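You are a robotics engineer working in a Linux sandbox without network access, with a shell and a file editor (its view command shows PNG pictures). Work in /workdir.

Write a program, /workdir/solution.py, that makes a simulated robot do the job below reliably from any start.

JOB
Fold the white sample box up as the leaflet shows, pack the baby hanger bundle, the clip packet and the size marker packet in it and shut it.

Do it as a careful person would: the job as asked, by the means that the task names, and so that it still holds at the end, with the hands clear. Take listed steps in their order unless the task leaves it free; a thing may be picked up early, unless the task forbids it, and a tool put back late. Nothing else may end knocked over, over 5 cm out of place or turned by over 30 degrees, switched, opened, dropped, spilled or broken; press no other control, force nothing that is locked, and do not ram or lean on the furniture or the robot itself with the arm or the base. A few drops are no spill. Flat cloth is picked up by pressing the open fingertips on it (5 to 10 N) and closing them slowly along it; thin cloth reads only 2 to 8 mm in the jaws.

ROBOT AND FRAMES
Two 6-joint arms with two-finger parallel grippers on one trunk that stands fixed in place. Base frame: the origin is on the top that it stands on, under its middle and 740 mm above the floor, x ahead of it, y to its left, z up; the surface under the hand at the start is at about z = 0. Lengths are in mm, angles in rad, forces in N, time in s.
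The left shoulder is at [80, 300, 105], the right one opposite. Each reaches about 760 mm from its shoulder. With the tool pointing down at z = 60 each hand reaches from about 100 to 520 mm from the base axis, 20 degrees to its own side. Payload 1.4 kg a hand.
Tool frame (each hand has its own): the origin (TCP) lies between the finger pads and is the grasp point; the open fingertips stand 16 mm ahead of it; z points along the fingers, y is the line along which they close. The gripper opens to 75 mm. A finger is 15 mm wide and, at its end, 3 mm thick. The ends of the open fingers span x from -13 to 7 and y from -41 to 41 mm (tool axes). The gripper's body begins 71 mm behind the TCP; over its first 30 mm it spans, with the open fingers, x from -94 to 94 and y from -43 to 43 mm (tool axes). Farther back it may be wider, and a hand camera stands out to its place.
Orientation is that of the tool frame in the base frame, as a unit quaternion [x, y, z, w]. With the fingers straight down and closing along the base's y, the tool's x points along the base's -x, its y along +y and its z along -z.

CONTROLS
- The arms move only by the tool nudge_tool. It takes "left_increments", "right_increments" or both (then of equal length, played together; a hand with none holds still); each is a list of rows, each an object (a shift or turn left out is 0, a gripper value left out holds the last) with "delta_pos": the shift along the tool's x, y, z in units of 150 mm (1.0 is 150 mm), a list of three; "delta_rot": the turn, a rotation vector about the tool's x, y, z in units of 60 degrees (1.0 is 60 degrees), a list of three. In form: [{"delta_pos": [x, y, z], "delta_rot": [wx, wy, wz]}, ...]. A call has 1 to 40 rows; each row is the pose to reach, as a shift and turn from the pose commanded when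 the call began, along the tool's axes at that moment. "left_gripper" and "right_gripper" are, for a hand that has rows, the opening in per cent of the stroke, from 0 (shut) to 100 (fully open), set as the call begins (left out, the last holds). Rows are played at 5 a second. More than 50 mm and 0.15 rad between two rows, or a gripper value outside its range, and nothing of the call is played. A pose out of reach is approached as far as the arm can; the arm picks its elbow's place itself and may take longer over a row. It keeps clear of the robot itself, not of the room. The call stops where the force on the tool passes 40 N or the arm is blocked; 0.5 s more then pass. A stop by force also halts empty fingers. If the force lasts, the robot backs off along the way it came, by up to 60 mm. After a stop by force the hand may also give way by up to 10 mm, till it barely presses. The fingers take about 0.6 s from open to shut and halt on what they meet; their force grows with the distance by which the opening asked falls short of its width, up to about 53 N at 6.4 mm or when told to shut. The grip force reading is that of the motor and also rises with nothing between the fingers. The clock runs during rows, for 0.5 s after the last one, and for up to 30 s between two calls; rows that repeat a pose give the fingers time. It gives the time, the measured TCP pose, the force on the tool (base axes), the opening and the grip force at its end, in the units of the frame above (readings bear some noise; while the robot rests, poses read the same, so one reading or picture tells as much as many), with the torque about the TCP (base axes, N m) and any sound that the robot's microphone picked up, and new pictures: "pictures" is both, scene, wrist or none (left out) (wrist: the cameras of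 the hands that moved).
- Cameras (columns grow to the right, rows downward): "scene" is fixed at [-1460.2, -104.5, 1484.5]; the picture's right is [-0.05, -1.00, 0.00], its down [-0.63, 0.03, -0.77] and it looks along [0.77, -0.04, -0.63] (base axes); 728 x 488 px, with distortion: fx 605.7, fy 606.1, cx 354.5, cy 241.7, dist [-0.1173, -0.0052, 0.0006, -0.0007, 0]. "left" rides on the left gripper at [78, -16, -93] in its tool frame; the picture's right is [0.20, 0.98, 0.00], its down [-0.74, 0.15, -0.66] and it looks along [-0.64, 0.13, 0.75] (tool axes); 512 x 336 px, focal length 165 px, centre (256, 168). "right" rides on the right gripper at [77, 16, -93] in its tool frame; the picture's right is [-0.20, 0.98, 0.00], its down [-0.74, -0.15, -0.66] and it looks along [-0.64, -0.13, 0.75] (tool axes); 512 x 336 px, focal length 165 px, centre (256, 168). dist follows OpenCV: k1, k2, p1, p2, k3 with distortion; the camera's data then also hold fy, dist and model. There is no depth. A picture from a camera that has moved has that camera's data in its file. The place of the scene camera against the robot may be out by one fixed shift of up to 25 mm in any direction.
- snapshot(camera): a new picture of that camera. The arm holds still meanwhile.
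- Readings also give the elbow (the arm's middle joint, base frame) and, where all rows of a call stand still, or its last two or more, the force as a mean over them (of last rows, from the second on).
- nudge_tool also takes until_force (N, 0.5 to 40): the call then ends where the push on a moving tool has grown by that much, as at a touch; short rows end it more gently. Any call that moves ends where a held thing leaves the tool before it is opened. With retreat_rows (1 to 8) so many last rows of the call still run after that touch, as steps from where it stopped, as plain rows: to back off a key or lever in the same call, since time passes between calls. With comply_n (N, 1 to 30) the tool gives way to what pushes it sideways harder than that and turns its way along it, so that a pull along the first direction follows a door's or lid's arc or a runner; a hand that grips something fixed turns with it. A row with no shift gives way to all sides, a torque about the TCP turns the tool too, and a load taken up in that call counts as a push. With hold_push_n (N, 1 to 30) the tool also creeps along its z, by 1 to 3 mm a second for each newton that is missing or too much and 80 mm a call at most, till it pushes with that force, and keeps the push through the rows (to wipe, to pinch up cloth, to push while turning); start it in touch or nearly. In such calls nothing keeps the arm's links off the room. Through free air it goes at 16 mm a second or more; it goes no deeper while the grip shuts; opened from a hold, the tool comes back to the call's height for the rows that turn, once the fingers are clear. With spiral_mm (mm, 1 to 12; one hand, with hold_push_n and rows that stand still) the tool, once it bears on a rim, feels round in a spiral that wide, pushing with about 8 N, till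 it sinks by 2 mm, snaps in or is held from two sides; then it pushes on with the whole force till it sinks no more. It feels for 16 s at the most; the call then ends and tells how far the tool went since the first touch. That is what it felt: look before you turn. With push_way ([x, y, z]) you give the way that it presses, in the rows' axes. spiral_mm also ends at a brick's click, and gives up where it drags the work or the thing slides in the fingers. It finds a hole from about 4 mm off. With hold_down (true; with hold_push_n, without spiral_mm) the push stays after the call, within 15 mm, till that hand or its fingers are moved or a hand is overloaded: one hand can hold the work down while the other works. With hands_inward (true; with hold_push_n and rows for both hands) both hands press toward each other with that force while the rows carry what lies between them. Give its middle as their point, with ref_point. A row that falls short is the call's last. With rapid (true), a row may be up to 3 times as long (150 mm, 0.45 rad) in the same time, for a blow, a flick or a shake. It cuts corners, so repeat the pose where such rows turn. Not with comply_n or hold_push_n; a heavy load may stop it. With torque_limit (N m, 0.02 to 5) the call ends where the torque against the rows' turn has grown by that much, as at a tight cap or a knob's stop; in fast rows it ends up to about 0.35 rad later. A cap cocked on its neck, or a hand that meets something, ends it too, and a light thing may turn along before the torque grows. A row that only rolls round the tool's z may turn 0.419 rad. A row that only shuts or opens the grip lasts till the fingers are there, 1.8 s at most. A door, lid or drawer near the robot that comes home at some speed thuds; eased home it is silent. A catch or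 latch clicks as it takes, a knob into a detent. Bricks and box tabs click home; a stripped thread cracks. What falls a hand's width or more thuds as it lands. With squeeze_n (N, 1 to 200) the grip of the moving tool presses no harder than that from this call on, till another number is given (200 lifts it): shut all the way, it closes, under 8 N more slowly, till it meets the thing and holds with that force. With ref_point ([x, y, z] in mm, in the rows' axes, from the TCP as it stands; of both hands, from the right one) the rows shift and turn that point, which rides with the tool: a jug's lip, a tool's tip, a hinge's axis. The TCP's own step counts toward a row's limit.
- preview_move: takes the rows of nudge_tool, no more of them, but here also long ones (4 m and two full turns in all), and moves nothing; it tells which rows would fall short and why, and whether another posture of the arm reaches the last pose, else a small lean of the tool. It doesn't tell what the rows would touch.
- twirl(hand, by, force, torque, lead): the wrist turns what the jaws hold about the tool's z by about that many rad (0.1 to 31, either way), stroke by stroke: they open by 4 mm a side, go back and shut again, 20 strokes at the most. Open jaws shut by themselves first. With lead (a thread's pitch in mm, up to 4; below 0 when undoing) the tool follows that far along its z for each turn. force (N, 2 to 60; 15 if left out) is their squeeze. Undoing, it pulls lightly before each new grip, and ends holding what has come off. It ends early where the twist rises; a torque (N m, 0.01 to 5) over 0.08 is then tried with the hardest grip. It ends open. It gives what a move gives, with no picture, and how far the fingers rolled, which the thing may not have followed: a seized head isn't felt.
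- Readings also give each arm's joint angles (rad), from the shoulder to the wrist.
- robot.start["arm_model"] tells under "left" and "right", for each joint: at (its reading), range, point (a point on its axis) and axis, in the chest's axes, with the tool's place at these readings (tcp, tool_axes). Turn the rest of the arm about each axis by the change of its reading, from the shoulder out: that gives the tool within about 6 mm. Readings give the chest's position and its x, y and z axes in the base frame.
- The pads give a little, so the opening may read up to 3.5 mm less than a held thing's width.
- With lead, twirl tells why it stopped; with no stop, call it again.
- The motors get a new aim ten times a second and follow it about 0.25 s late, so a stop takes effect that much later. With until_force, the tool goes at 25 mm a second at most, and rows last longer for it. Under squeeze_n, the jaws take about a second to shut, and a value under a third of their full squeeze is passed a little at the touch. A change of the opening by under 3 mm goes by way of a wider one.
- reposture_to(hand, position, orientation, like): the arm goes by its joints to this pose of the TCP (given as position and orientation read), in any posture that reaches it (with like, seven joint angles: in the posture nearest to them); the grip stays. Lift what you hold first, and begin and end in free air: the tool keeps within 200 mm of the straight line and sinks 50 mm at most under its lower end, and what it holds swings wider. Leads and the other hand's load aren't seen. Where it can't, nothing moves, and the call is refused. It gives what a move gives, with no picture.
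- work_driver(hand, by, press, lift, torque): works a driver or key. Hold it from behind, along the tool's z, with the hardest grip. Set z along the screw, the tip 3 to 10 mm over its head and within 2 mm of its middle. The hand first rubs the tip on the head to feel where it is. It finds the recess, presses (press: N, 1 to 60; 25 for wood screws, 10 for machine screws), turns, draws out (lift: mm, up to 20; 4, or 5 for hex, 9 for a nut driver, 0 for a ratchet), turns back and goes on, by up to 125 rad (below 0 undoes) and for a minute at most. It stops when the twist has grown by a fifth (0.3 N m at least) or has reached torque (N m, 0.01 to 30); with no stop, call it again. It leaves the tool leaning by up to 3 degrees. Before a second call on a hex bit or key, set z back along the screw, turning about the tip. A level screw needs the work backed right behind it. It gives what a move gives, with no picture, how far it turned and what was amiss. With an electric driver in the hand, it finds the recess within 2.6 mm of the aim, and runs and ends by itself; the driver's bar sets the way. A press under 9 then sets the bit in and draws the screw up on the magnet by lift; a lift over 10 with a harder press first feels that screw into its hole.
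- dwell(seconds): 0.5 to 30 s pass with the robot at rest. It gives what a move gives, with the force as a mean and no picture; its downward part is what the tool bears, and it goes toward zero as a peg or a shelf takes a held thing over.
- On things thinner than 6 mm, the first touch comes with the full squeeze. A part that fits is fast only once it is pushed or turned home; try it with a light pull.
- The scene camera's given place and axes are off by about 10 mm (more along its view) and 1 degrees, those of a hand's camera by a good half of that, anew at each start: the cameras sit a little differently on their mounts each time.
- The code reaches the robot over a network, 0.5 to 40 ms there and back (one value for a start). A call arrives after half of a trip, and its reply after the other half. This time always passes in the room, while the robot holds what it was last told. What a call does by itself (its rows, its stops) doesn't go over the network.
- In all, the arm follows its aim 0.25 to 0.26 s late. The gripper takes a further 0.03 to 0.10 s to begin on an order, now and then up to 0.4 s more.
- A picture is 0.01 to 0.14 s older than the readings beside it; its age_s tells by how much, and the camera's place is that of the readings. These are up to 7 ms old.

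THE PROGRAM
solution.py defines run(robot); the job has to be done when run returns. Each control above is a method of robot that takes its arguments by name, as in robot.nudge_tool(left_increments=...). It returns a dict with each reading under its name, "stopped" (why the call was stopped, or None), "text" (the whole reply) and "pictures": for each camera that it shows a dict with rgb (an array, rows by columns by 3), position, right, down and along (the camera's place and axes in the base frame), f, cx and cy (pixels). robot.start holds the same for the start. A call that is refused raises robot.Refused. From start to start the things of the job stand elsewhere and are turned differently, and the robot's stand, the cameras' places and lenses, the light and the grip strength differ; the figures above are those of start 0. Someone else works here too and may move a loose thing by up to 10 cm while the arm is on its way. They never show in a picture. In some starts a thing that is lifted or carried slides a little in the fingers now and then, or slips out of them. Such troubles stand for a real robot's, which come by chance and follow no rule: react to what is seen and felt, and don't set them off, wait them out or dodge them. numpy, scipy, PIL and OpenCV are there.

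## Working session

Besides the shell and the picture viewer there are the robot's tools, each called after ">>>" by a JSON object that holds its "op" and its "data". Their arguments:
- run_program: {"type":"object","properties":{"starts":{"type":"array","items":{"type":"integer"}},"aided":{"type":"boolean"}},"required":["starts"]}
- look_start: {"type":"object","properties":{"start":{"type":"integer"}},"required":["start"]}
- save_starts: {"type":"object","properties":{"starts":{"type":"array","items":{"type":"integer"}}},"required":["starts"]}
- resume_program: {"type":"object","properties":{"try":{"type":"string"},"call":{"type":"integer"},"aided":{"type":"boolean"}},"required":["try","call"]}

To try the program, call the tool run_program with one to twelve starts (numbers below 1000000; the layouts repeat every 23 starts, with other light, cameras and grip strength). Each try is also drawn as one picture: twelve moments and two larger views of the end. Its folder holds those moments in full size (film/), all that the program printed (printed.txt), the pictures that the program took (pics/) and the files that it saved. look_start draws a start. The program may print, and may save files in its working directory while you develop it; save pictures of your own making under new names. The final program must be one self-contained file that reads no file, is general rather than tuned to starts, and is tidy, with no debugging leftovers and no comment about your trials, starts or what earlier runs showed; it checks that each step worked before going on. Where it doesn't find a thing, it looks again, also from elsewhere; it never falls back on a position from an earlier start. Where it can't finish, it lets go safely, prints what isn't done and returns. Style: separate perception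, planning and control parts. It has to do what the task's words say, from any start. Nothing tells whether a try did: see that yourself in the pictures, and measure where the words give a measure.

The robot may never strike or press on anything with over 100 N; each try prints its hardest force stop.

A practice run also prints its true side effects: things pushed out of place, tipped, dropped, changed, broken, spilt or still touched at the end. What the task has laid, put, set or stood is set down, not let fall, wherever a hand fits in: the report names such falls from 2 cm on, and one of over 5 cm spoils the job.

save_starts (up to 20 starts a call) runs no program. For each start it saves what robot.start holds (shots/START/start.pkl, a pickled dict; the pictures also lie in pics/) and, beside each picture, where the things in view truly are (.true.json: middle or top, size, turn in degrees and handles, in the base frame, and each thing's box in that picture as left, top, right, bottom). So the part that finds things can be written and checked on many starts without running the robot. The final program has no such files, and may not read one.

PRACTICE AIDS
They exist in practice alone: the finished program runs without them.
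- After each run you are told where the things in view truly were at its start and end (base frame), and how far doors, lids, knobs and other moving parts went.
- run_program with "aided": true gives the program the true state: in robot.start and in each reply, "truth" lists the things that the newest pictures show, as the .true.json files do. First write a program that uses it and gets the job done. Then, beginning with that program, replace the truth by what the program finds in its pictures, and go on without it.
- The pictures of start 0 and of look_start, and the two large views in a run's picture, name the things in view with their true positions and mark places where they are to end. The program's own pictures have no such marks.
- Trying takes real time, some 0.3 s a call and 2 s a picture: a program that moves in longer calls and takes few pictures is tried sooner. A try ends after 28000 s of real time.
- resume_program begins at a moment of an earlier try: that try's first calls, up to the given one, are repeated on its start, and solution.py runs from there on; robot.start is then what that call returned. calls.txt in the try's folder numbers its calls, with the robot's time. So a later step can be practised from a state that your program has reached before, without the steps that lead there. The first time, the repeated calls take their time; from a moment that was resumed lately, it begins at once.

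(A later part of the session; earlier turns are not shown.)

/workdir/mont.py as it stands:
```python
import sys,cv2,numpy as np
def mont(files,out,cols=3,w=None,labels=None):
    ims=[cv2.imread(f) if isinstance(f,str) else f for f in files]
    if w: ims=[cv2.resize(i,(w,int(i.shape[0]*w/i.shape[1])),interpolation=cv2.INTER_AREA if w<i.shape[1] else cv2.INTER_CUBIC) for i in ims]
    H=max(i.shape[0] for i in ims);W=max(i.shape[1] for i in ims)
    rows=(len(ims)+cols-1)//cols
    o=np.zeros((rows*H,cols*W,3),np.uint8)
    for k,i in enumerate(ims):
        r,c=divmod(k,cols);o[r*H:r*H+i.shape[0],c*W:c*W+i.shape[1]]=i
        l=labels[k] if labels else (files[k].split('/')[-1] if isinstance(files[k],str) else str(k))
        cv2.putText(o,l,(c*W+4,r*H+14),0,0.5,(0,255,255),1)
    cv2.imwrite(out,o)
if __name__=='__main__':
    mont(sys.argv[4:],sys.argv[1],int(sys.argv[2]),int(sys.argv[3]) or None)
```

View /workdir/v/a.png

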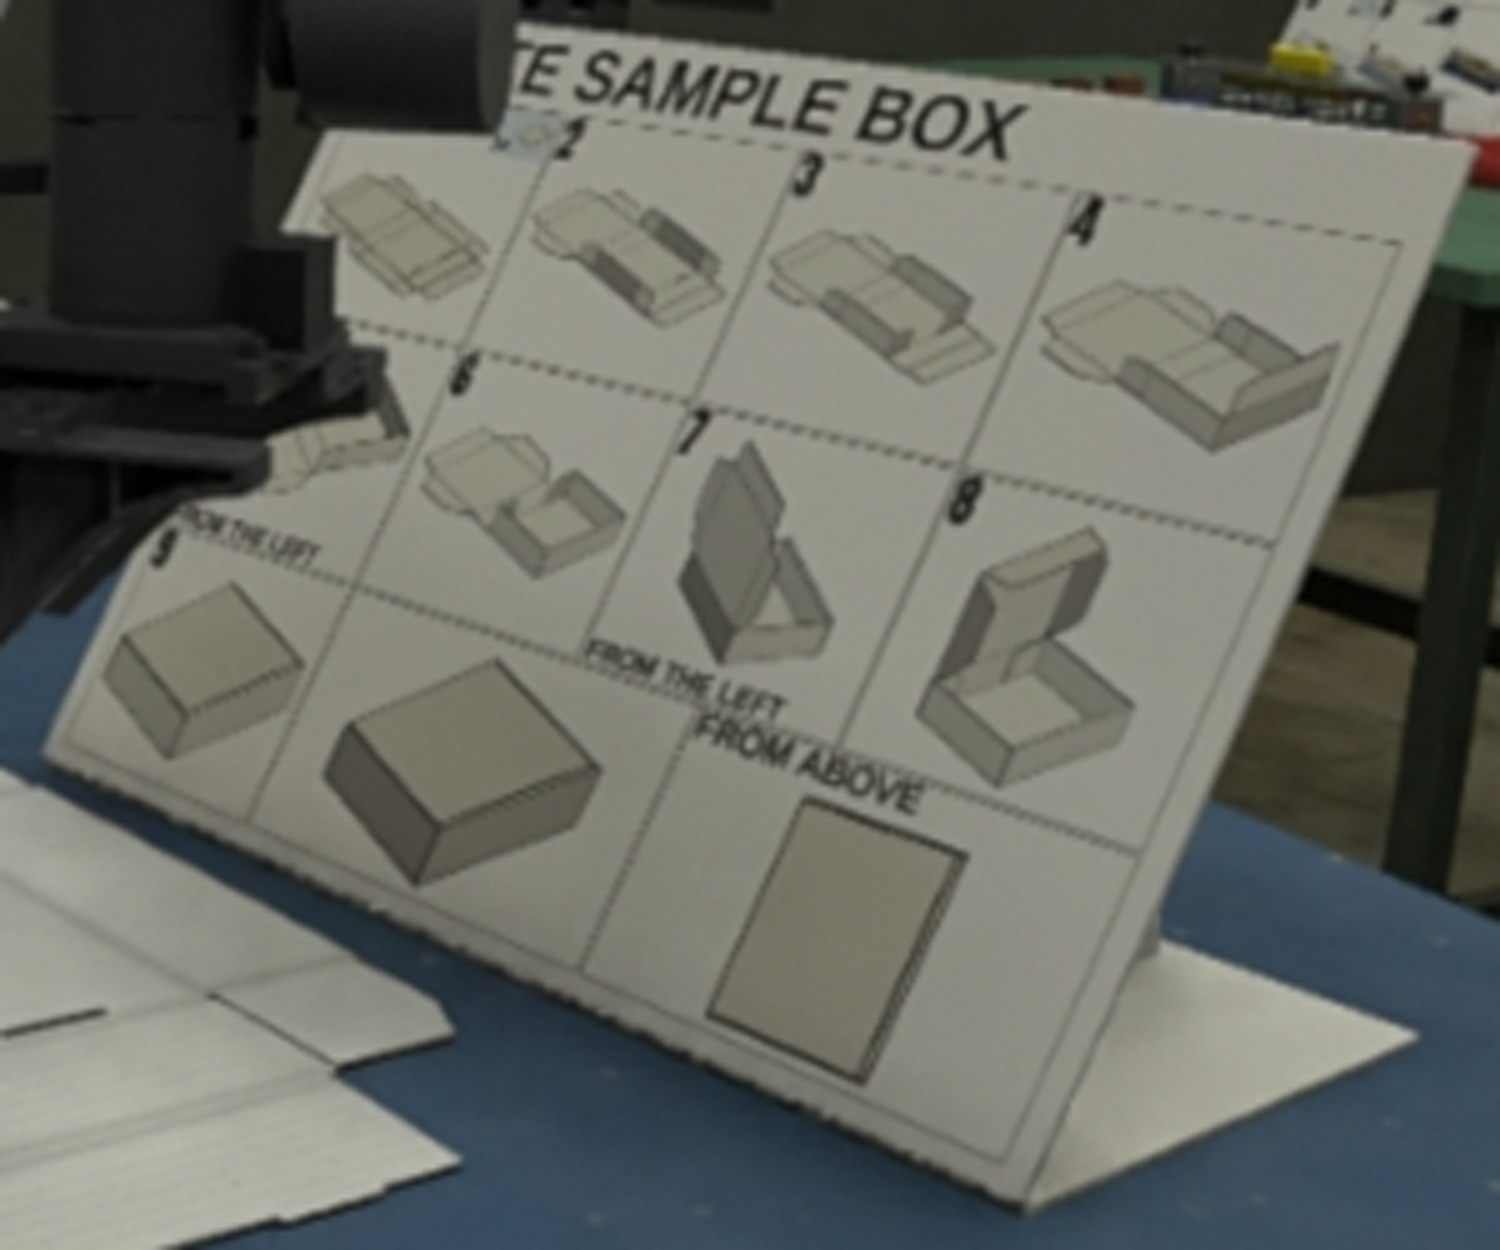

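View /workdir/v/b.png

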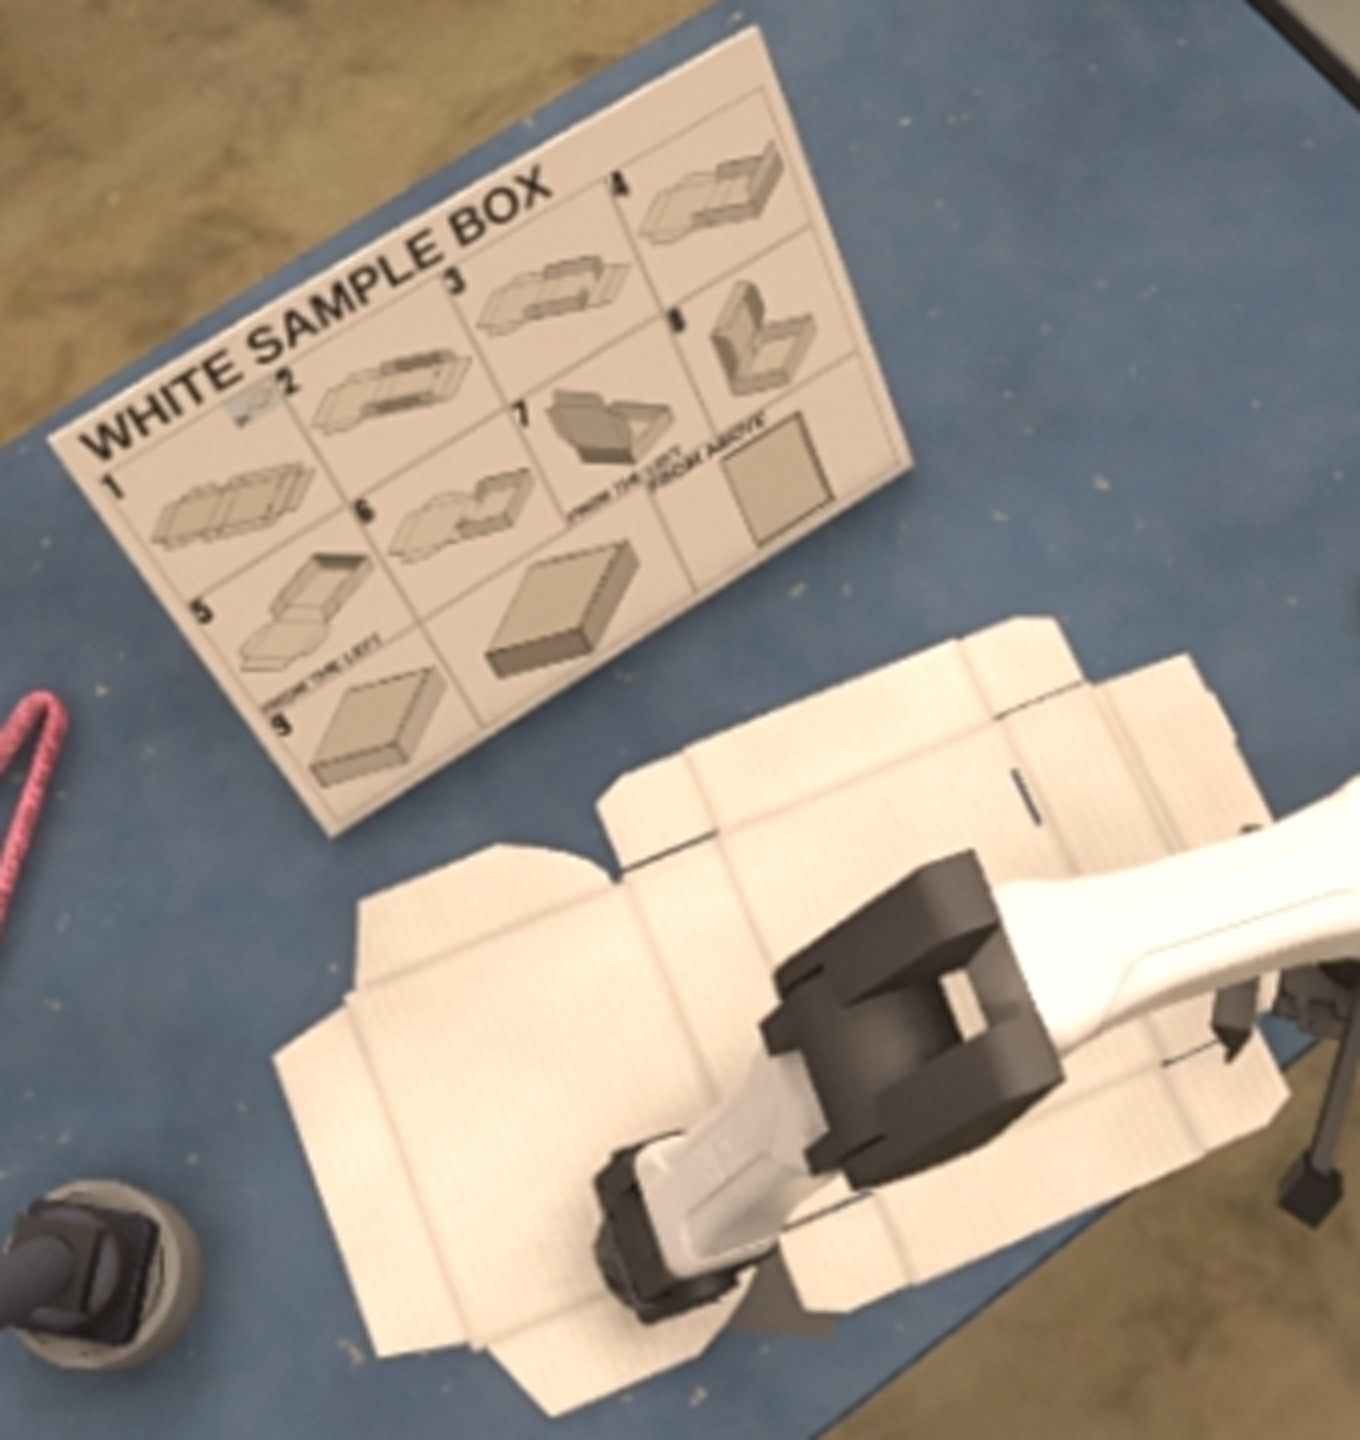

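```bash
cd /workdir; cat > tr.py <<'E'
import json,pickle,numpy as np
def truth(i):
    th={}
    for c in ('scene','left','right'):
        for t in json.load(open(f'shots/{i}/pics/000_{c}.true.json'))['things']: th[t['name']]=t
    return th
def start(i): return pickle.load(open(f'shots/{i}/start.pkl','rb'))
E
python3 - <<'E'
from tr import *
import collections
acc=collections.defaultdict(list)
for i in range(40):
    th=truth(i);b=th['white sample box'];a=np.radians(b['yaw']);c=np.array(b['centre'])
    R=np.array([[np.cos(a),-np.sin(a),0],[np.sin(a),np.cos(a),0],[0,0,1]])
    for n,t in th.items():
        if 'pivot' in t:
            acc[n].append(np.r_[(t['centre']-c)@R,(t['pivot']-c)@R,np.array(t['axis'])@R,((t['handles'][0]-c)@R if 'handles' in t else [0,0,0]),t['shut_open']])
    s=start(i)['pictures']['scene']
    base=(np.array([60,-300,0])-c)@R
    print(i,[ (n[:2],[int(v) for v in th[n]['centre'][:2]],int(th[n].get('yaw'))) for n in ('white sample box','baby hanger bundle','clip packet','size marker packet','leaflet') if n in th], 'Rbase',base[:2].round(),s['position'].round())
np.set_printoptions(suppress=True,linewidth=200,precision=1)
for n,v in acc.items(): print(n[17:].ljust(18),len(v),np.mean(v,0))
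print(truth(1)['leaflet']); print(set(n for i in range(40) for n in truth(i)))
print([truth(i)['baby hanger bundle']['size'] for i in range(5)])
E
```

```text
0 [('wh', [243, -441], 54), ('ba', [149, 102], 105), ('cl', [509, 78], -92), ('si', [502, -578], -163)] Rbase [  7. 231.] [-1460.  -104.  1484.]
1 [('wh', [266, -372], 43), ('ba', [127, 149], -178), ('cl', [342, 316], 121), ('si', [582, -619], -58), ('le', [522, -116], -37)] Rbase [-102.  193.] [-529.  -35.  701.]
2 [('wh', [309, -381], 74), ('ba', [231, 64], 11), ('cl', [361, 214], -122), ('si', [611, -510], -92), ('le', [586, -162], -52)] Rbase [  9. 262.] [ -82. -487. 1399.]
3 [('wh', [386, -392], 46), ('ba', [298, 95], 16), ('cl', [422, 191], -69), ('si', [543, -647], 106), ('le', [553, -124], -46)] Rbase [-160.  298.] [-359. -140.  794.]
4 [('wh', [302, -429], 65), ('ba', [265, 208], 139), ('cl', [496, 152], 27), ('si', [603, -385], -46), ('le', [469, -95], -45)] Rbase [ 15. 274.] [-426.  -13.  687.]
5 [('wh', [318, -479], 41), ('ba', [278, 202], -120), ('cl', [464, 122], -154), ('si', [620, -501], -106)] Rbase [-77. 304.] [-532.   67.  437.]
6 [('wh', [251, -350], -144), ('ba', [182, 35], 66), ('cl', [315, 169], -73), ('si', [654, -411], 5), ('le', [481, -101], -44)] Rbase [ 125. -153.] [-589.   25. 1023.]
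7 [('wh', [316, -428], 57), ('ba', [148, 103], -14), ('cl', [451, 177], -97), ('si', [534, -635], 42)] Rbase [-32. 284.] [  568. -1170.   356.]
8 [('wh', [287, -386], 28), ('ba', [228, 221], -35), ('cl', [458, 125], -157), ('si', [655, -605], 91), ('le', [574, -195], -44)] Rbase [-160.  183.] [  439. -1201.   324.]
9 [('wh', [299, -267], 37), ('ba', [115, 161], -147), ('cl', [369, 235], -100), ('si', [620, -313], -112), ('le', [510, -26], -45)] Rbase [-211.  117.] [-217. -124.  854.]
10 [('wh', [252, -427], 31), ('ba', [244, 160], 177), ('cl', [584, 19], -81), ('si', [509, -701], 96)] Rbase [-99. 208.] [ -42. -413. 1112.]
11 [('wh', [311, -372], 40), ('ba', [199, 121], -9), ('cl', [379, 257], 74), ('si', [607, -616], 117), ('le', [587, -103], -48)] Rbase [-146.  216.] [-647.  -83.  997.]
12 [('wh', [320, -315], 53), ('ba', [210, 102], 49), ('cl', [310, 314], -21), ('si', [537, -549], -139), ('le', [572, -137], -34)] Rbase [-144.  217.] [  707. -1093.   349.]
13 [('wh', [295, -389], 64), ('ba', [161, 82], 67), ('cl', [262, 243], -54), ('si', [612, -472], 32), ('le', [517, -117], -30)] Rbase [-23. 250.] [  512. -1007.   673.]
14 [('wh', [302, -446], 25), ('ba', [217, 154], -60), ('cl', [154, -1], -155), ('si', [575, -579], 110)] Rbase [-158.  235.] [  610. -2098.  1305.]
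15 [('wh', [250, -364], 30), ('ba', [192, 119], -97), ('cl', [436, 196], -116), ('si', [452, -606], 115), ('le', [592, -124], -46)] Rbase [-133.  150.] [ 124. -673. 1412.]
16 [('wh', [275, -412], 55), ('ba', [250, 105], 54), ('cl', [461, 185], -64), ('si', [547, -655], 32)] Rbase [-32. 240.] [-473. -471.  648.]
17 [('wh', [255, -413], 56), ('ba', [251, 11], 47), ('cl', [391, 124], -124), ('si', [578, -511], 41)] Rbase [-15. 225.] [-411. -198. 1252.]
18 [('wh', [322, -309], 74), ('ba', [209, 102], 174), ('cl', [396, 238], -93), ('si', [615, -361], 149), ('le', [585, -99], -41)] Rbase [-64. 254.] [  953. -1426.  1054.]
19 [('wh', [344, -405], 54), ('ba', [90, 155], -141), ('cl', [375, 264], -84), ('si', [560, -616], -87), ('le', [514, -50], -43)] Rbase [-82. 291.] [-655. -113. 1105.]
20 [('wh', [286, -379], 41), ('ba', [139, 132], -159), ('cl', [374, 86], -149), ('si', [676, -612], -82), ('le', [603, -158], -29)] Rbase [-119.  208.] [ 645. -998.  818.]
21 [('wh', [300, -313], 43), ('ba', [110, 155], 38), ('cl', [301, 288], 57), ('si', [507, -499], 155), ('le', [530, -84], -47)] Rbase [-167.  173.] [-706.  166.  885.]
22 [('wh', [319, -384], 65), ('ba', [278, 171], 139), ('cl', [197, 347], -28), ('si', [450, -638], 173), ('le', [513, -141], -42)] Rbase [-33. 270.] [  340. -1105.   685.]
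23 [('wh', [243, -441], 54), ('ba', [149, 102], 105), ('cl', [509, 78], -92), ('si', [502, -578], -163)] Rbase [  7. 231.] [ 295. -977.  740.]
24 [('wh', [266, -372], 43), ('ba', [127, 149], -178), ('cl', [342, 316], 121), ('si', [582, -619], -58), ('le', [522, -116], -37)] Rbase [-102.  193.] [  30. -620. 1457.]
25 [('wh', [309, -381], 74), ('ba', [231, 64], 11), ('cl', [361, 214], -122), ('si', [611, -510], -92), ('le', [586, -162], -52)] Rbase [  9. 262.] [  634. -1531.   360.]
26 [('wh', [386, -392], 46), ('ba', [298, 95], 16), ('cl', [422, 191], -69), ('si', [543, -647], 106), ('le', [553, -124], -46)] Rbase [-160.  298.] [ -27. -563. 1407.]
27 [('wh', [302, -429], 65), ('ba', [265, 208], 139), ('cl', [496, 152], 27), ('si', [603, -385], -46), ('le', [469, -95], -45)] Rbase [ 15. 274.] [-470.  -17.  620.]
28 [('wh', [318, -479], 41), ('ba', [278, 202], -120), ('cl', [464, 122], -154), ('si', [620, -501], -106)] Rbase [-77. 304.] [-456. -160.  709.]
29 [('wh', [251, -350], -144), ('ba', [182, 35], 66), ('cl', [315, 169], -73), ('si', [654, -411], 5), ('le', [481, -101], -44)] Rbase [ 125. -153.] [ 434. -826.  912.]
30 [('wh', [316, -428], 57), ('ba', [148, 103], -14), ('cl', [451, 177], -97), ('si', [534, -635], 42)] Rbase [-32. 284.] [ 331. -942.  862.]
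31 [('wh', [287, -386], 28), ('ba', [228, 221], -35), ('cl', [458, 125], -157), ('si', [655, -605], 91), ('le', [574, -195], -44)] Rbase [-160.  183.] [  415. -1076.   678.]
32 [('wh', [299, -267], 37), ('ba', [115, 161], -147), ('cl', [369, 235], -100), ('si', [620, -313], -112), ('le', [510, -26], -45)] Rbase [-211.  117.] [  97. -352.  972.]
33 [('wh', [252, -427], 31), ('ba', [244, 160], 177), ('cl', [584, 19], -81), ('si', [509, -701], 96)] Rbase [-99. 208.] [  462. -1240.  1135.]
34 [('wh', [311, -372], 40), ('ba', [199, 121], -9), ('cl', [379, 257], 74), ('si', [607, -616], 117), ('le', [587, -103], -48)] Rbase [-146.  216.] [  95. -580. 1418.]
35 [('wh', [320, -315], 53), ('ba', [210, 102], 49), ('cl', [310, 314], -21), ('si', [537, -549], -139), ('le', [572, -137], -34)] Rbase [-144.  217.] [  828. -1213.   893.]
36 [('wh', [295, -389], 64), ('ba', [161, 82], 67), ('cl', [262, 243], -54), ('si', [612, -472], 32), ('le', [517, -117], -30)] Rbase [-23. 250.] [  664. -1440.   472.]
37 [('wh', [302, -446], 25), ('ba', [217, 154], -60), ('cl', [154, -1], -155), ('si', [575, -579], 110)] Rbase [-158.  235.] [  292. -1307.   902.]
38 [('wh', [250, -364], 30), ('ba', [192, 119], -97), ('cl', [436, 196], -116), ('si', [452, -606], 115), ('le', [592, -124], -46)] Rbase [-133.  150.] [  280. -1912.   519.]
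39 [('wh', [275, -412], 55), ('ba', [250, 105], 54), ('cl', [461, 185], -64), ('si', [547, -655], 32)] Rbase [-32. 240.] [ 309. -780. 1435.]
left front ear     30 [-140.3 -118.     0.  -141.1  -88.6    0.    -1.    -0.     0.  -129.  -140.6    0.    90.     0. ]
left side          40 [-140.7   -0.2    0.  -111.5    0.     0.     0.     1.     0.     0.     0.     0.    90.     0. ]
left back ear      24 [-140.5  117.6    0.  -141.3   88.1    0.     1.    -0.     0.  -129.2  140.1    0.    90.     0. ]
front wall         40 [  -0.1 -120.9    0.    -0.   -91.6    0.    -1.     0.     0.     0.     0.     0.    90.     0. ]
wall top           40 [  -0.  -153.3    0.     0.  -149.7    0.    -1.     0.     0.     0.     0.     0.    90.     0. ]
inner wall         38 [  -0.  -185.2    0.     0.  -156.5    0.    -1.     0.     0.     0.1 -205.7    0.    90.     0. ]
back wall          40 [ -0.1 120.7   0.   -0.1  91.5   0.    1.   -0.    0.    0.    0.    0.   90.    0. ]
left lid wing      17 [-130.1  239.6    0.  -107.2  236.1    0.     0.     1.     0.  -149.4  253.8    0.    90.     0. ]
right front ear    34 [ 140.4 -117.6    0.   141.2  -88.2    0.    -1.    -0.     0.   136.3 -140.2    0.    90.     0. ]
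right side         40 [140.7  -0.1   0.  111.5  -0.    0.   -0.   -1.    0.    0.    0.    0.   90.    0. ]
lid                26 [  0.1 236.3   0.    0.1 149.6   0.    1.   -0.    0.    0.    0.    0.   90.    0. ]
right back ear     28 [140.6 117.5   0.  141.3  88.1   0.    1.    0.    0.  136.3 140.    0.   90.    0. ]
right lid wing     19 [129.8 239.8   0.  107.1 236.4   0.    0.   -1.    0.  149.  253.7   0.   90.    0. ]
{'name': 'leaflet', 'centre': [522.0, -116.0, 133.0], 'size': [420.0, 193.0, 265.0], 'yaw': -37.0, 'tilt': 0, 'foot_top_z': [0.0, 265.0], 'box': [261, 0, 512, 336]}
{'white sample box right front ear', 'white sample box inside', 'white sample box left back ear', 'white sample box right lid wing', 'white sample box lid', 'white sample box', 'white sample box back wall', 'white sample box inner wall', 'white sample box right side', 'white sample box left lid wing', 'white sample box wall top', 'white sample box left front ear', 'white sample box right back ear', 'clip packet', 'leaflet', 'size marker packet', 'white sample box left side', 'white sample box front wall', 'baby hanger bundle'}
[[180.0, 89.0, 17.0], [180.0, 89.0, 17.0], [180.0, 89.0, 17.0], [180.0, 89.0, 17.0], [180.0, 89.0, 17.0]]
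```

```bash
cd /workdir; which gcc g++ cc; python3 -c "import mujoco" ; python3 -c "import numba"; python3 -c "import matplotlib"; mkdir -p src exp; cat > solution.py <<'E'
import numpy as np, time, os, pickle
from scipy.spatial.transform import Rotation as Rot
def run(robot):
    print(robot.start.keys())
    t=time.time()
    r=robot.nudge_tool(right_increments=[{"delta_pos":[0,0,-0.3]},{"delta_pos":[0,0,-0.6]}],pictures="both")
    print(time.time()-t); print(r['text']); print(r.keys())
    print([ (k['name']) for k in r['truth']] if isinstance(r['truth'],list) else r['truth'])
    t=time.time()
    r=robot.nudge_tool(right_increments=[{"delta_pos":[0,0,0.0]}]*10)
    print(time.time()-t); print(r['text']); print(r.get('truth'))
    t=time.time()
    r=robot.preview_move(right_increments=[{"delta_pos":[-3,0,0.0]}])
    print(time.time()-t); print(r)
    t=time.time()
    r=robot.snapshot(camera='right')
    print(time.time()-t); print(r['text']); print(r.keys()); print(r.get('truth'))
    t=time.time()
    r=robot.snapshot(camera='scene')
    print(time.time()-t)
    t=time.time()
    r=robot.dwell(seconds=10)
    print(time.time()-t); print(r['text'])
    r=robot.nudge_tool(right_increments=[{"delta_pos":[0.1*k,0,0.0]} for k in range(1,7)])
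    t=time.time()
    r=robot.nudge_tool(right_increments=[{"delta_pos":[0,0,0.06*k]} for k in range(1,25)],until_force=8,right_gripper=0,pictures="both")
    print(time.time()-t); print(r['text'])
    r=robot.nudge_tool(right_increments=[{"delta_pos":[0,0,0.0]}]*2)
    print(r['text'])
    pickle.dump({'a':1},open('x.pkl','wb'))
E
```

```text
which: no gcc in (/usr/local/sbin:/usr/local/bin:/usr/sbin:/usr/bin:/sbin:/bin)
which: no g++ in (/usr/local/sbin:/usr/local/bin:/usr/sbin:/usr/bin:/sbin:/bin)
which: no cc in (/usr/local/sbin:/usr/local/bin:/usr/sbin:/usr/bin:/sbin:/bin)
Traceback (most recent call last):
  File "<string>", line 1, in <module>
    import numba
ModuleNotFoundError: No module named 'numba'
Traceback (most recent call last):
  File "<string>", line 1, in <module>
    import matplotlib
ModuleNotFoundError: No module named 'matplotlib'
```

>>> {"op": "run_program", "data": {"starts": [12], "aided": true}}

```text
start 12: the program ran to its end; ended at 23 s after 9 calls; force stops 0; side effects: samples is still touched; picture: runs/004_start12/film.png
truly, at the start (base frame, mm): white sample box middle [320.0, -315.0, 2.0], turned 53.0 degrees; baby hanger bundle middle [210.0, 102.0, 8.0], turned 49.0 degrees; white sample box inside top [319.0, -314.0, 3.0], turned 53.0 degrees; clip packet middle [310.0, 314.0, 9.0], turned -21.0 degrees; size marker packet middle [537.0, -549.0, 9.0], turned -139.0 degrees; white sample box right side middle [405.0, -203.0, 2.0], turned to 0.0 degrees (shut 90.0, open 0.0); white sample box front wall middle [417.0, -388.0, 2.0], turned to -0.0 degrees (shut 90.0, open 0.0); white sample box right front ear middle [499.0, -274.0, 2.0], turned to -0.0 degrees (shut 90.0, open 0.0); white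 sample box wall top middle [443.0, -408.0, 2.0], turned to -0.0 degrees (shut 90.0, open 0.0); white sample box inner wall middle [468.0, -427.0, 2.0], turned to -0.0 degrees (shut 90.0, open 0.0); white sample box back wall middle [224.0, -242.0, 2.0], turned to -0.0 degrees (shut 90.0, open 0.0); white sample box right back ear middle [311.0, -132.0, 2.0], turned to 0.0 degrees (shut 90.0, open 0.0); leaflet middle [572.0, -137.0, 133.0], turned -34.0 degrees; white sample box left side middle [236.0, -427.0, 2.0], turned to 0.0 degrees (shut 90.0, open 0.0); white sample box left front ear middle [330.0, -498.0, 2.0], turned to -0.0 degrees (shut 90.0, open 0.0); white sample box left back ear middle [142.0, -356.0, 2.0], turned to 0.0 degrees (shut 90.0, open 0.0)
truly, at the end (base frame, mm): white sample box middle [320.0, -315.0, 2.0], turned 53.0 degrees; baby hanger bundle middle [210.0, 102.0, 8.0], turned 49.0 degrees; white sample box inside top [319.0, -314.0, 3.0], turned 53.0 degrees; clip packet middle [310.0, 314.0, 9.0], turned -21.0 degrees; size marker packet middle [537.0, -549.0, 9.0], turned -139.0 degrees; white sample box back wall middle [224.0, -242.0, 2.0], turned to 0.0 degrees (shut 90.0, open 0.0); white sample box right side middle [405.0, -203.0, 2.0], turned to 0.0 degrees (shut 90.0, open 0.0); white sample box front wall middle [417.0, -388.0, 2.0], turned to -0.0 degrees (shut 90.0, open 0.0); white sample box left side middle [236.0, -427.0, 2.0], turned to 0.0 degrees (shut 90.0, open 0.0); white sample box right back ear middle [311.0, -132.0, 2.0], turned to 0.0 degrees (shut 90.0, open 0.0); white sample box wall top middle [443.0, -408.0, 2.0], turned to -0.0 degrees (shut 90.0, open 0.0); white sample box left back ear middle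 [142.0, -356.0, 2.0], turned to 0.0 degrees (shut 90.0, open 0.0); white sample box right front ear middle [499.0, -274.0, 2.0], turned to -0.0 degrees (shut 90.0, open 0.0); white sample box left front ear middle [330.0, -498.0, 2.0], turned to -0.0 degrees (shut 90.0, open 0.0); white sample box inner wall middle [468.0, -427.0, 2.0], turned to -0.0 degrees (shut 90.0, open 0.0); white sample box lid middle [132.0, -173.0, 2.0], turned to -0.0 degrees (shut 90.0, open 0.0)
truly, parts that move: white sample box right side turns from 90 (shut) to 0 (open) degrees: 0 at the start, 0 to 0 on the way, 0 at the end; white sample box front wall turns from 90 (shut) to 0 (open) degrees: -0 at the start, -0 to -0 on the way, -0 at the end; white sample box right front ear turns from 90 (shut) to 0 (open) degrees: -0 at the start, -0 to -0 on the way, -0 at the end; white sample box wall top turns from 90 (shut) to 0 (open) degrees: -0 at the start, -0 to -0 on the way, -0 at the end; white sample box inner wall turns from 90 (shut) to 0 (open) degrees: -0 at the start, -0 to -0 on the way, -0 at the end; white sample box back wall turns from 90 (shut) to 0 (open) degrees: -0 at the start, -0 to -0 on the way, 0 at the end; white sample box right back ear turns from 90 (shut) to 0 (open) degrees: 0 at the start, 0 to 0 on the way, 0 at the end; white sample box left side turns from 90 (shut) to 0 (open) degrees: 0 at the start, 0 to 0 on the way, 0 at the end
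004]
left_ft_force: [0.8, -0.1, -0.2]
left_mean force: [-0.01, -0.07, -0.05]
left_moment: [-0.01, 0.01, -0.02]
left_grip_width: 75.2
left_grip_force: 0.0
left_joint angles: [0.01, 0.44, 0.0, 1.339, 1.372, 1.559, 0.017]
left_elbow: [192.9, 299.9, 342.6]
right_position: [398.1, -294.0, 148.9]
right_orientation: [-0.004, 1.0, 0.006, -0.004]
right_ft_force: [-4.9, 0.1, -1.6]
right_mean force: [-4.66, 0.08, -2.62]
right_moment: [-0.03, -0.06, 0.0]
right_grip_width: 74.9
right_grip_force: 0.1
right_joint angles: [0.01, 0.456, 0.0, 1.169, 1.525, 1.559, 0.003]
right_elbow: [192.1, -296.2, 343.3]
chest position: [-0.0, -0.0, 105.1]
chest axes: [[1.0, 0.0, 0.0], [0.0, 1.0, 0.0], [0.0, 0.0, 1.0]]
4.996745586395264
clock: 22.3
left_position: [398.2, 293.5, 112.4]
left_orientation: [-0.004, 1.0, -0.006, -0.004]
left_ft_force: [-0.3, -1.3, -0.5]
left_moment: [0.01, 0.02, -0.02]
left_grip_width: 75.2
left_grip_force: 0.1
left_joint angles: [0.01, 0.44, 0.0, 1.339, 1.372, 1.559, 0.017]
left_elbow: [192.9, 299.9, 342.6]
right_position: [307.9, -294.3, 18.9]
right_orientation: [-0.005, 1.0, 0.006, -0.004]
right_ft_force: [0.6, -0.3, 2.4]
right_moment: [-0.03, 0.03, 0.04]
right_grip_width: 0.0
right_grip_force: 37.1
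right_joint angles: [0.014, 0.171, 0.0, 2.075, 0.902, 1.559, 0.003]
right_elbow: [125.6, -301.4, 365.0]
right joints allow a turn about the tool's z of: [2.094, -2.094]
chest position: [-0.0, -0.0, 105.1]
chest axes: [[1.0, 0.0, 0.0001], [0.0, 1.0, 0.0], [-0.0001, 0.0, 1.0]]
stopped in row 17 (right hand): the force on the tool changed by as much as was asked; the commanded pose now lies on the row's line, as far along as the tool got
clock: 23.3
left_position: [398.2, 293.5, 112.4]
left_orientation: [-0.004, 1.0, -0.006, -0.004]
left_ft_force: [0.3, -0.2, -0.1]
left_mean force: [-0.09, 0.17, 0.02]
left_moment: [0.02, 0.02, 0.01]
left_grip_width: 75.2
left_grip_force: 0.0
left_joint angles: [0.01, 0.44, 0.0, 1.339, 1.372, 1.559, 0.017]
left_elbow: [192.9, 299.9, 342.6]
right_position: [307.7, -294.3, 19.0]
right_orientation: [-0.005, 1.0, 0.006, -0.004]
right_ft_force: [0.2, 0.0, 1.8]
right_mean force: [0.53, -0.16, 1.84]
right_moment: [0.04, -0.08, 0.0]
right_grip_width: 0.0
right_grip_force: 36.6
right_joint angles: [0.014, 0.171, 0.0, 2.075, 0.904, 1.559, 0.003]
right_elbow: [125.6, -301.4, 365.0]
right joints allow a turn about the tool's z of: [2.094, -2.094]
chest position: [-0.0, -0.0, 105.1]
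chest axes: [[1.0, 0.0, 0.0], [0.0, 1.0, 0.0], [0.0, 0.0, 1.0]]
```

```bash
cd /workdir; python3 -c "import mujoco; print(mujoco.__version__)"; ls -R runs/004_start12 | head -40; cat runs/004_start12/calls.txt; grep -v "^left_\|^chest" runs/004_start12/printed.txt | cut -c1-600
```

```text
3.10.0
runs/004_start12:
calls.txt
film
film.png
pics
printed.txt
solution.py
x.pkl

runs/004_start12/film:
00_0s.png
01_0s.png
02_1s.png
03_1s.png
04_3s.png
05_3s.png
06_14s.png
07_14s.png
08_22s.png
09_22s.png
10_23s.png
11_23s.png

runs/004_start12/pics:
000_left.json
000_left.png
000_right.json
000_right.png
000_scene.json
000_scene.png
001_right.json
001_right.png
001_scene.json
001_scene.png
004_right.json
004_right.png
005_scene.json
005_scene.png
009_right.json
009_right.png
1 0.8 s nudge_tool
2 3.3 s nudge_tool
3 3.3 s preview_move
4 3.3 s snapshot
5 3.4 s snapshot
6 13.9 s dwell
7 15.6 s nudge_tool
8 22.3 s nudge_tool
9 23.3 s nudge_tool
dict_keys(['stopped', 'text', 'clock', 'left_position', 'left_orientation', 'left_ft_force', 'left_moment', 'left_grip_width', 'left_grip_force', 'left_joint angles', 'left_elbow', 'right_position', 'right_orientation', 'right_ft_force', 'right_moment', 'right_grip_width', 'right_grip_force', 'right_joint angles', 'right_elbow', 'chest position', 'chest axes', 'truth', 'pictures', 'arm_model'])
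2.0721840858459473
clock: 0.8
right_position: [401.6, -293.9, 147.7]
right_orientation: [-0.004, 1.0, 0.006, 0.003]
right_ft_force: [-4.6, 0.2, -3.1]
right_moment: [0.0, -0.06, -0.02]
right_grip_width: 74.9
right_grip_force: 0.0
right_joint angles: [0.01, 0.454, 0.0, 1.173, 1.506, 1.559, 0.003]
right_elbow: [192.1, -296.2, 343.3]
right hand out of reach, approached as far as the arm can: row 1 (row 1: joint 4 at its end (1 is at the shoulder); short by 18.0 mm and 0.0 rad)
right joints allow a turn about the tool's z of: [2.094, -2.094]
dict_keys(['stopped', 'text', 'clock', 'left_position', 'left_orientation', 'left_ft_force', 'left_moment', 'left_grip_width', 'left_grip_force', 'left_joint angles', 'left_elbow', 'right_position', 'right_orientation', 'right_ft_force', 'right_moment', 'right_grip_width', 'right_grip_force', 'right_joint angles', 'right_elbow', 'right hand out of reach, approached as far as the arm can', "right joints allow a turn about the tool's z of", 'chest position', 'chest axes', 'truth', 'pictures'])
['white sample box', 'baby hanger bundle', 'white sample box inside', 'clip packet', 'size marker packet', 'white sample box right side', 'white sample box front wall', 'white sample box right front ear', 'white sample box wall top', 'white sample box inner wall', 'leaflet', 'white sample box right back ear', 'white sample box back wall', 'white sample box left side', 'white sample box left front ear', 'white sample box left back ear']
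1.1644532680511475
clock: 3.3
right_position: [397.4, -294.1, 148.7]
right_orientation: [-0.004, 1.0, 0.006, -0.005]
right_ft_force: [-4.8, 0.2, -2.7]
right_mean force: [-5.11, -0.01, -2.96]
right_moment: [0.0, -0.07, -0.01]
right_grip_width: 74.9
right_grip_force: 0.0
right_joint angles: [0.01, 0.456, 0.0, 1.173, 1.525, 1.559, 0.003]
right_elbow: [192.1, -296.2, 343.3]
right joints allow a turn about the tool's z of: [2.094, -2.094]
[{'name': 'white sample box', 'centre': [320.0, -315.0, 2.0], 'size': [223.0, 183.0, 3.0], 'yaw': 53.0, 'tilt': 0, 'foot_top_z': [0.0, 3.0]}, {'name': 'baby hanger bundle', 'centre': [210.0, 102.0, 8.0], 'size': [180.0, 89.0, 17.0], 'yaw': 49.0, 'tilt': 0, 'foot_top_z': [0.0, 17.0]}, {'name': 'white sample box inside', 'top': [319.0, -314.0, 3.0], 'size': [196.0, 146.0], 'yaw': 53.0}, {'name': 'clip packet', 'centre': [310.0, 314.0, 9.0], 'size': [85.0, 45.0, 17.0], 'yaw': -21.0, 'tilt': 0, 'foot_top_z': [0.0, 17.0]}, {'name': 'size marker packet', 'centre': [537.0, -549.0, 9.0], 'size': [70.0
0.24910712242126465
{'stopped': None, 'text': 'right hand would fall short: row 1 (row 1: joint 4 at its end (1 is at the shoulder); short by 446.0 mm and 0.0 rad; no clear posture reaches the last pose from here)', 'right hand would fall short': 'row 1 (row 1: joint 4 at its end (1 is at the shoulder); short by 446.0 mm and 0.0 rad; no clear posture reaches the last pose from here)', 'truth': [{'name': 'white sample box', 'centre': [320.0, -315.0, 2.0], 'size': [223.0, 183.0, 3.0], 'yaw': 53.0, 'tilt': 0, 'foot_top_z': [0.0, 3.0]}, {'name': 'baby hanger bundle', 'centre': [210.0, 102.0, 8.0], 'size': [180.0, 89.
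0.8971202373504639
taken
dict_keys(['stopped', 'text', 'taken', 'truth', 'pictures'])
[{'name': 'white sample box', 'centre': [320.0, -315.0, 2.0], 'size': [223.0, 183.0, 3.0], 'yaw': 53.0, 'tilt': 0, 'foot_top_z': [0.0, 3.0]}, {'name': 'baby hanger bundle', 'centre': [210.0, 102.0, 8.0], 'size': [180.0, 89.0, 17.0], 'yaw': 49.0, 'tilt': 0, 'foot_top_z': [0.0, 17.0]}, {'name': 'white sample box inside', 'top': [319.0, -314.0, 3.0], 'size': [196.0, 146.0], 'yaw': 53.0}, {'name': 'clip packet', 'centre': [310.0, 314.0, 9.0], 'size': [85.0, 45.0, 17.0], 'yaw': -21.0, 'tilt': 0, 'foot_top_z': [0.0, 17.0]}, {'name': 'size marker packet', 'centre': [537.0, -549.0, 9.0], 'size': [70.0
1.1743581295013428
4.373321056365967
clock: 13.9
right_position: [398.1, -294.0, 148.9]
right_orientation: [-0.004, 1.0, 0.006, -0.004]
right_ft_force: [-4.9, 0.1, -1.6]
right_mean force: [-4.66, 0.08, -2.62]
right_moment: [-0.03, -0.06, 0.0]
right_grip_width: 74.9
right_grip_force: 0.1
right_joint angles: [0.01, 0.456, 0.0, 1.169, 1.525, 1.559, 0.003]
right_elbow: [192.1, -296.2, 343.3]
4.996745586395264
clock: 22.3
right_position: [307.9, -294.3, 18.9]
right_orientation: [-0.005, 1.0, 0.006, -0.004]
right_ft_force: [0.6, -0.3, 2.4]
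right_moment: [-0.03, 0.03, 0.04]
right_grip_width: 0.0
right_grip_force: 37.1
right_joint angles: [0.014, 0.171, 0.0, 2.075, 0.902, 1.559, 0.003]
right_elbow: [125.6, -301.4, 365.0]
right joints allow a turn about the tool's z of: [2.094, -2.094]
stopped in row 17 (right hand): the force on the tool changed by as much as was asked; the commanded pose now lies on the row's line, as far along as the tool got
clock: 23.3
right_position: [307.7, -294.3, 19.0]
right_orientation: [-0.005, 1.0, 0.006, -0.004]
right_ft_force: [0.2, 0.0, 1.8]
right_mean force: [0.53, -0.16, 1.84]
right_moment: [0.04, -0.08, 0.0]
right_grip_width: 0.0
right_grip_force: 36.6
right_joint angles: [0.014, 0.171, 0.0, 2.075, 0.904, 1.559, 0.003]
right_elbow: [125.6, -301.4, 365.0]
right joints allow a turn about the tool's z of: [2.094, -2.094]
```

View /workdir/runs/004_start12/film.png

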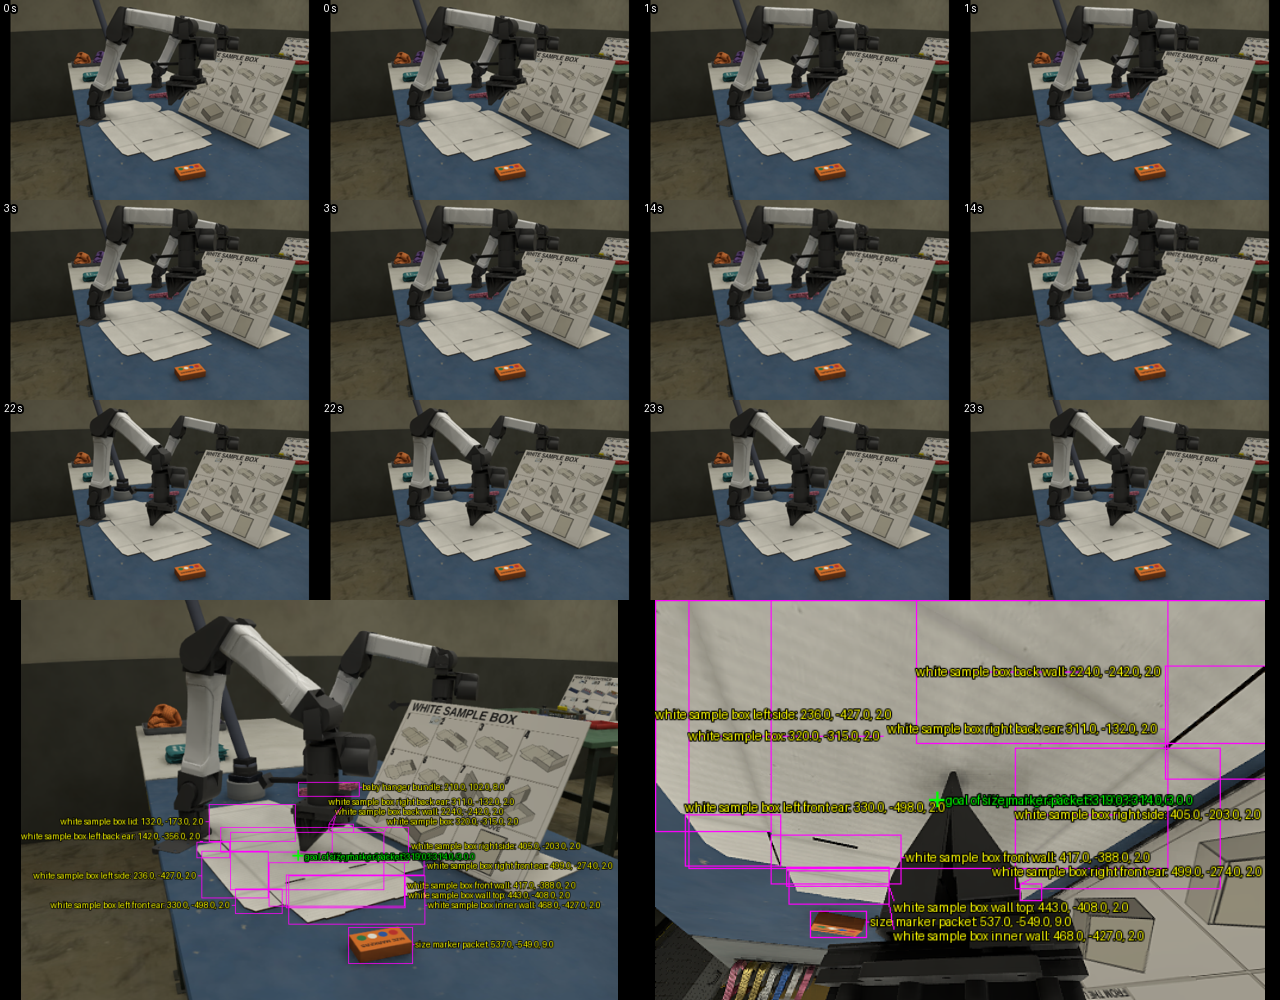

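```bash
cd /workdir
cat > topv.py <<'E'
import numpy as np,cv2
from tr import *
def proj(p,P):
    d=P-np.array(p['position']);z=d@np.array(p['along']);x=d@np.array(p['right'])/z;y=d@np.array(p['down'])/z
    k=p.get('dist',[0]*5);r2=x*x+y*y;s=1+k[0]*r2+k[1]*r2*r2
    bad=(z<=0)|(r2>(1.2 if 'dist' in p else 99))
    u=np.stack([p['f']*x*s+p['cx'],p.get('fy',p['f'])*y*s+p['cy']],-1);u[bad]=-9
    return u
def top(p,x0=-300,x1=1000,y0=-1000,y1=600,s=2.,z=0):
    X,Y=np.meshgrid(np.arange(x1,x0,-s),np.arange(y1,y0,-s),indexing='ij')
    u=proj(p,np.stack([X,Y,0*X+z],-1)).astype(np.float32)
    return cv2.remap(p['rgb'][...,::-1],u[...,0],u[...,1],cv2.INTER_CUBIC)
if __name__=='__main__':
    from mont import mont
    ims=[];L=[2,24,26,32,34,39,15,10,29]
    for i in L:
        im=top(start(i)['pictures']['scene'],s=2.5)
        for x in range(-200,1000,200): cv2.line(im,(0,int((1000-x)/2.5)),(999,int((1000-x)/2.5)),(0,255,0) if x==0 else (0,90,0))
        for y in range(-800,600,200): cv2.line(im,(int((600-y)/2.5),0),(int((600-y)/2.5),999),(0,255,0) if y==0 else (0,90,0))
        ims.append(im)
    mont(ims,'v/a.png',3,None,[str(i) for i in L])
E
python3 topv.py; python3 -c "
import cv2,numpy as np
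a=cv2.imread('shots/8/pics/000_scene.png')[30:280,300:500];b=cv2.imread('shots/7/pics/000_scene.png')[60:310,120:320];c=cv2.imread('shots/5/pics/000_scene.png')[60:310,500:700]
cv2.imwrite('v/b.png',cv2.resize(np.clip((np.hstack([a,b,c])/255.)**0.55*255,0,255).astype('uint8'),None,fx=3,fy=3,interpolation=cv2.INTER_CUBIC))"
```

```text
(no output)
```

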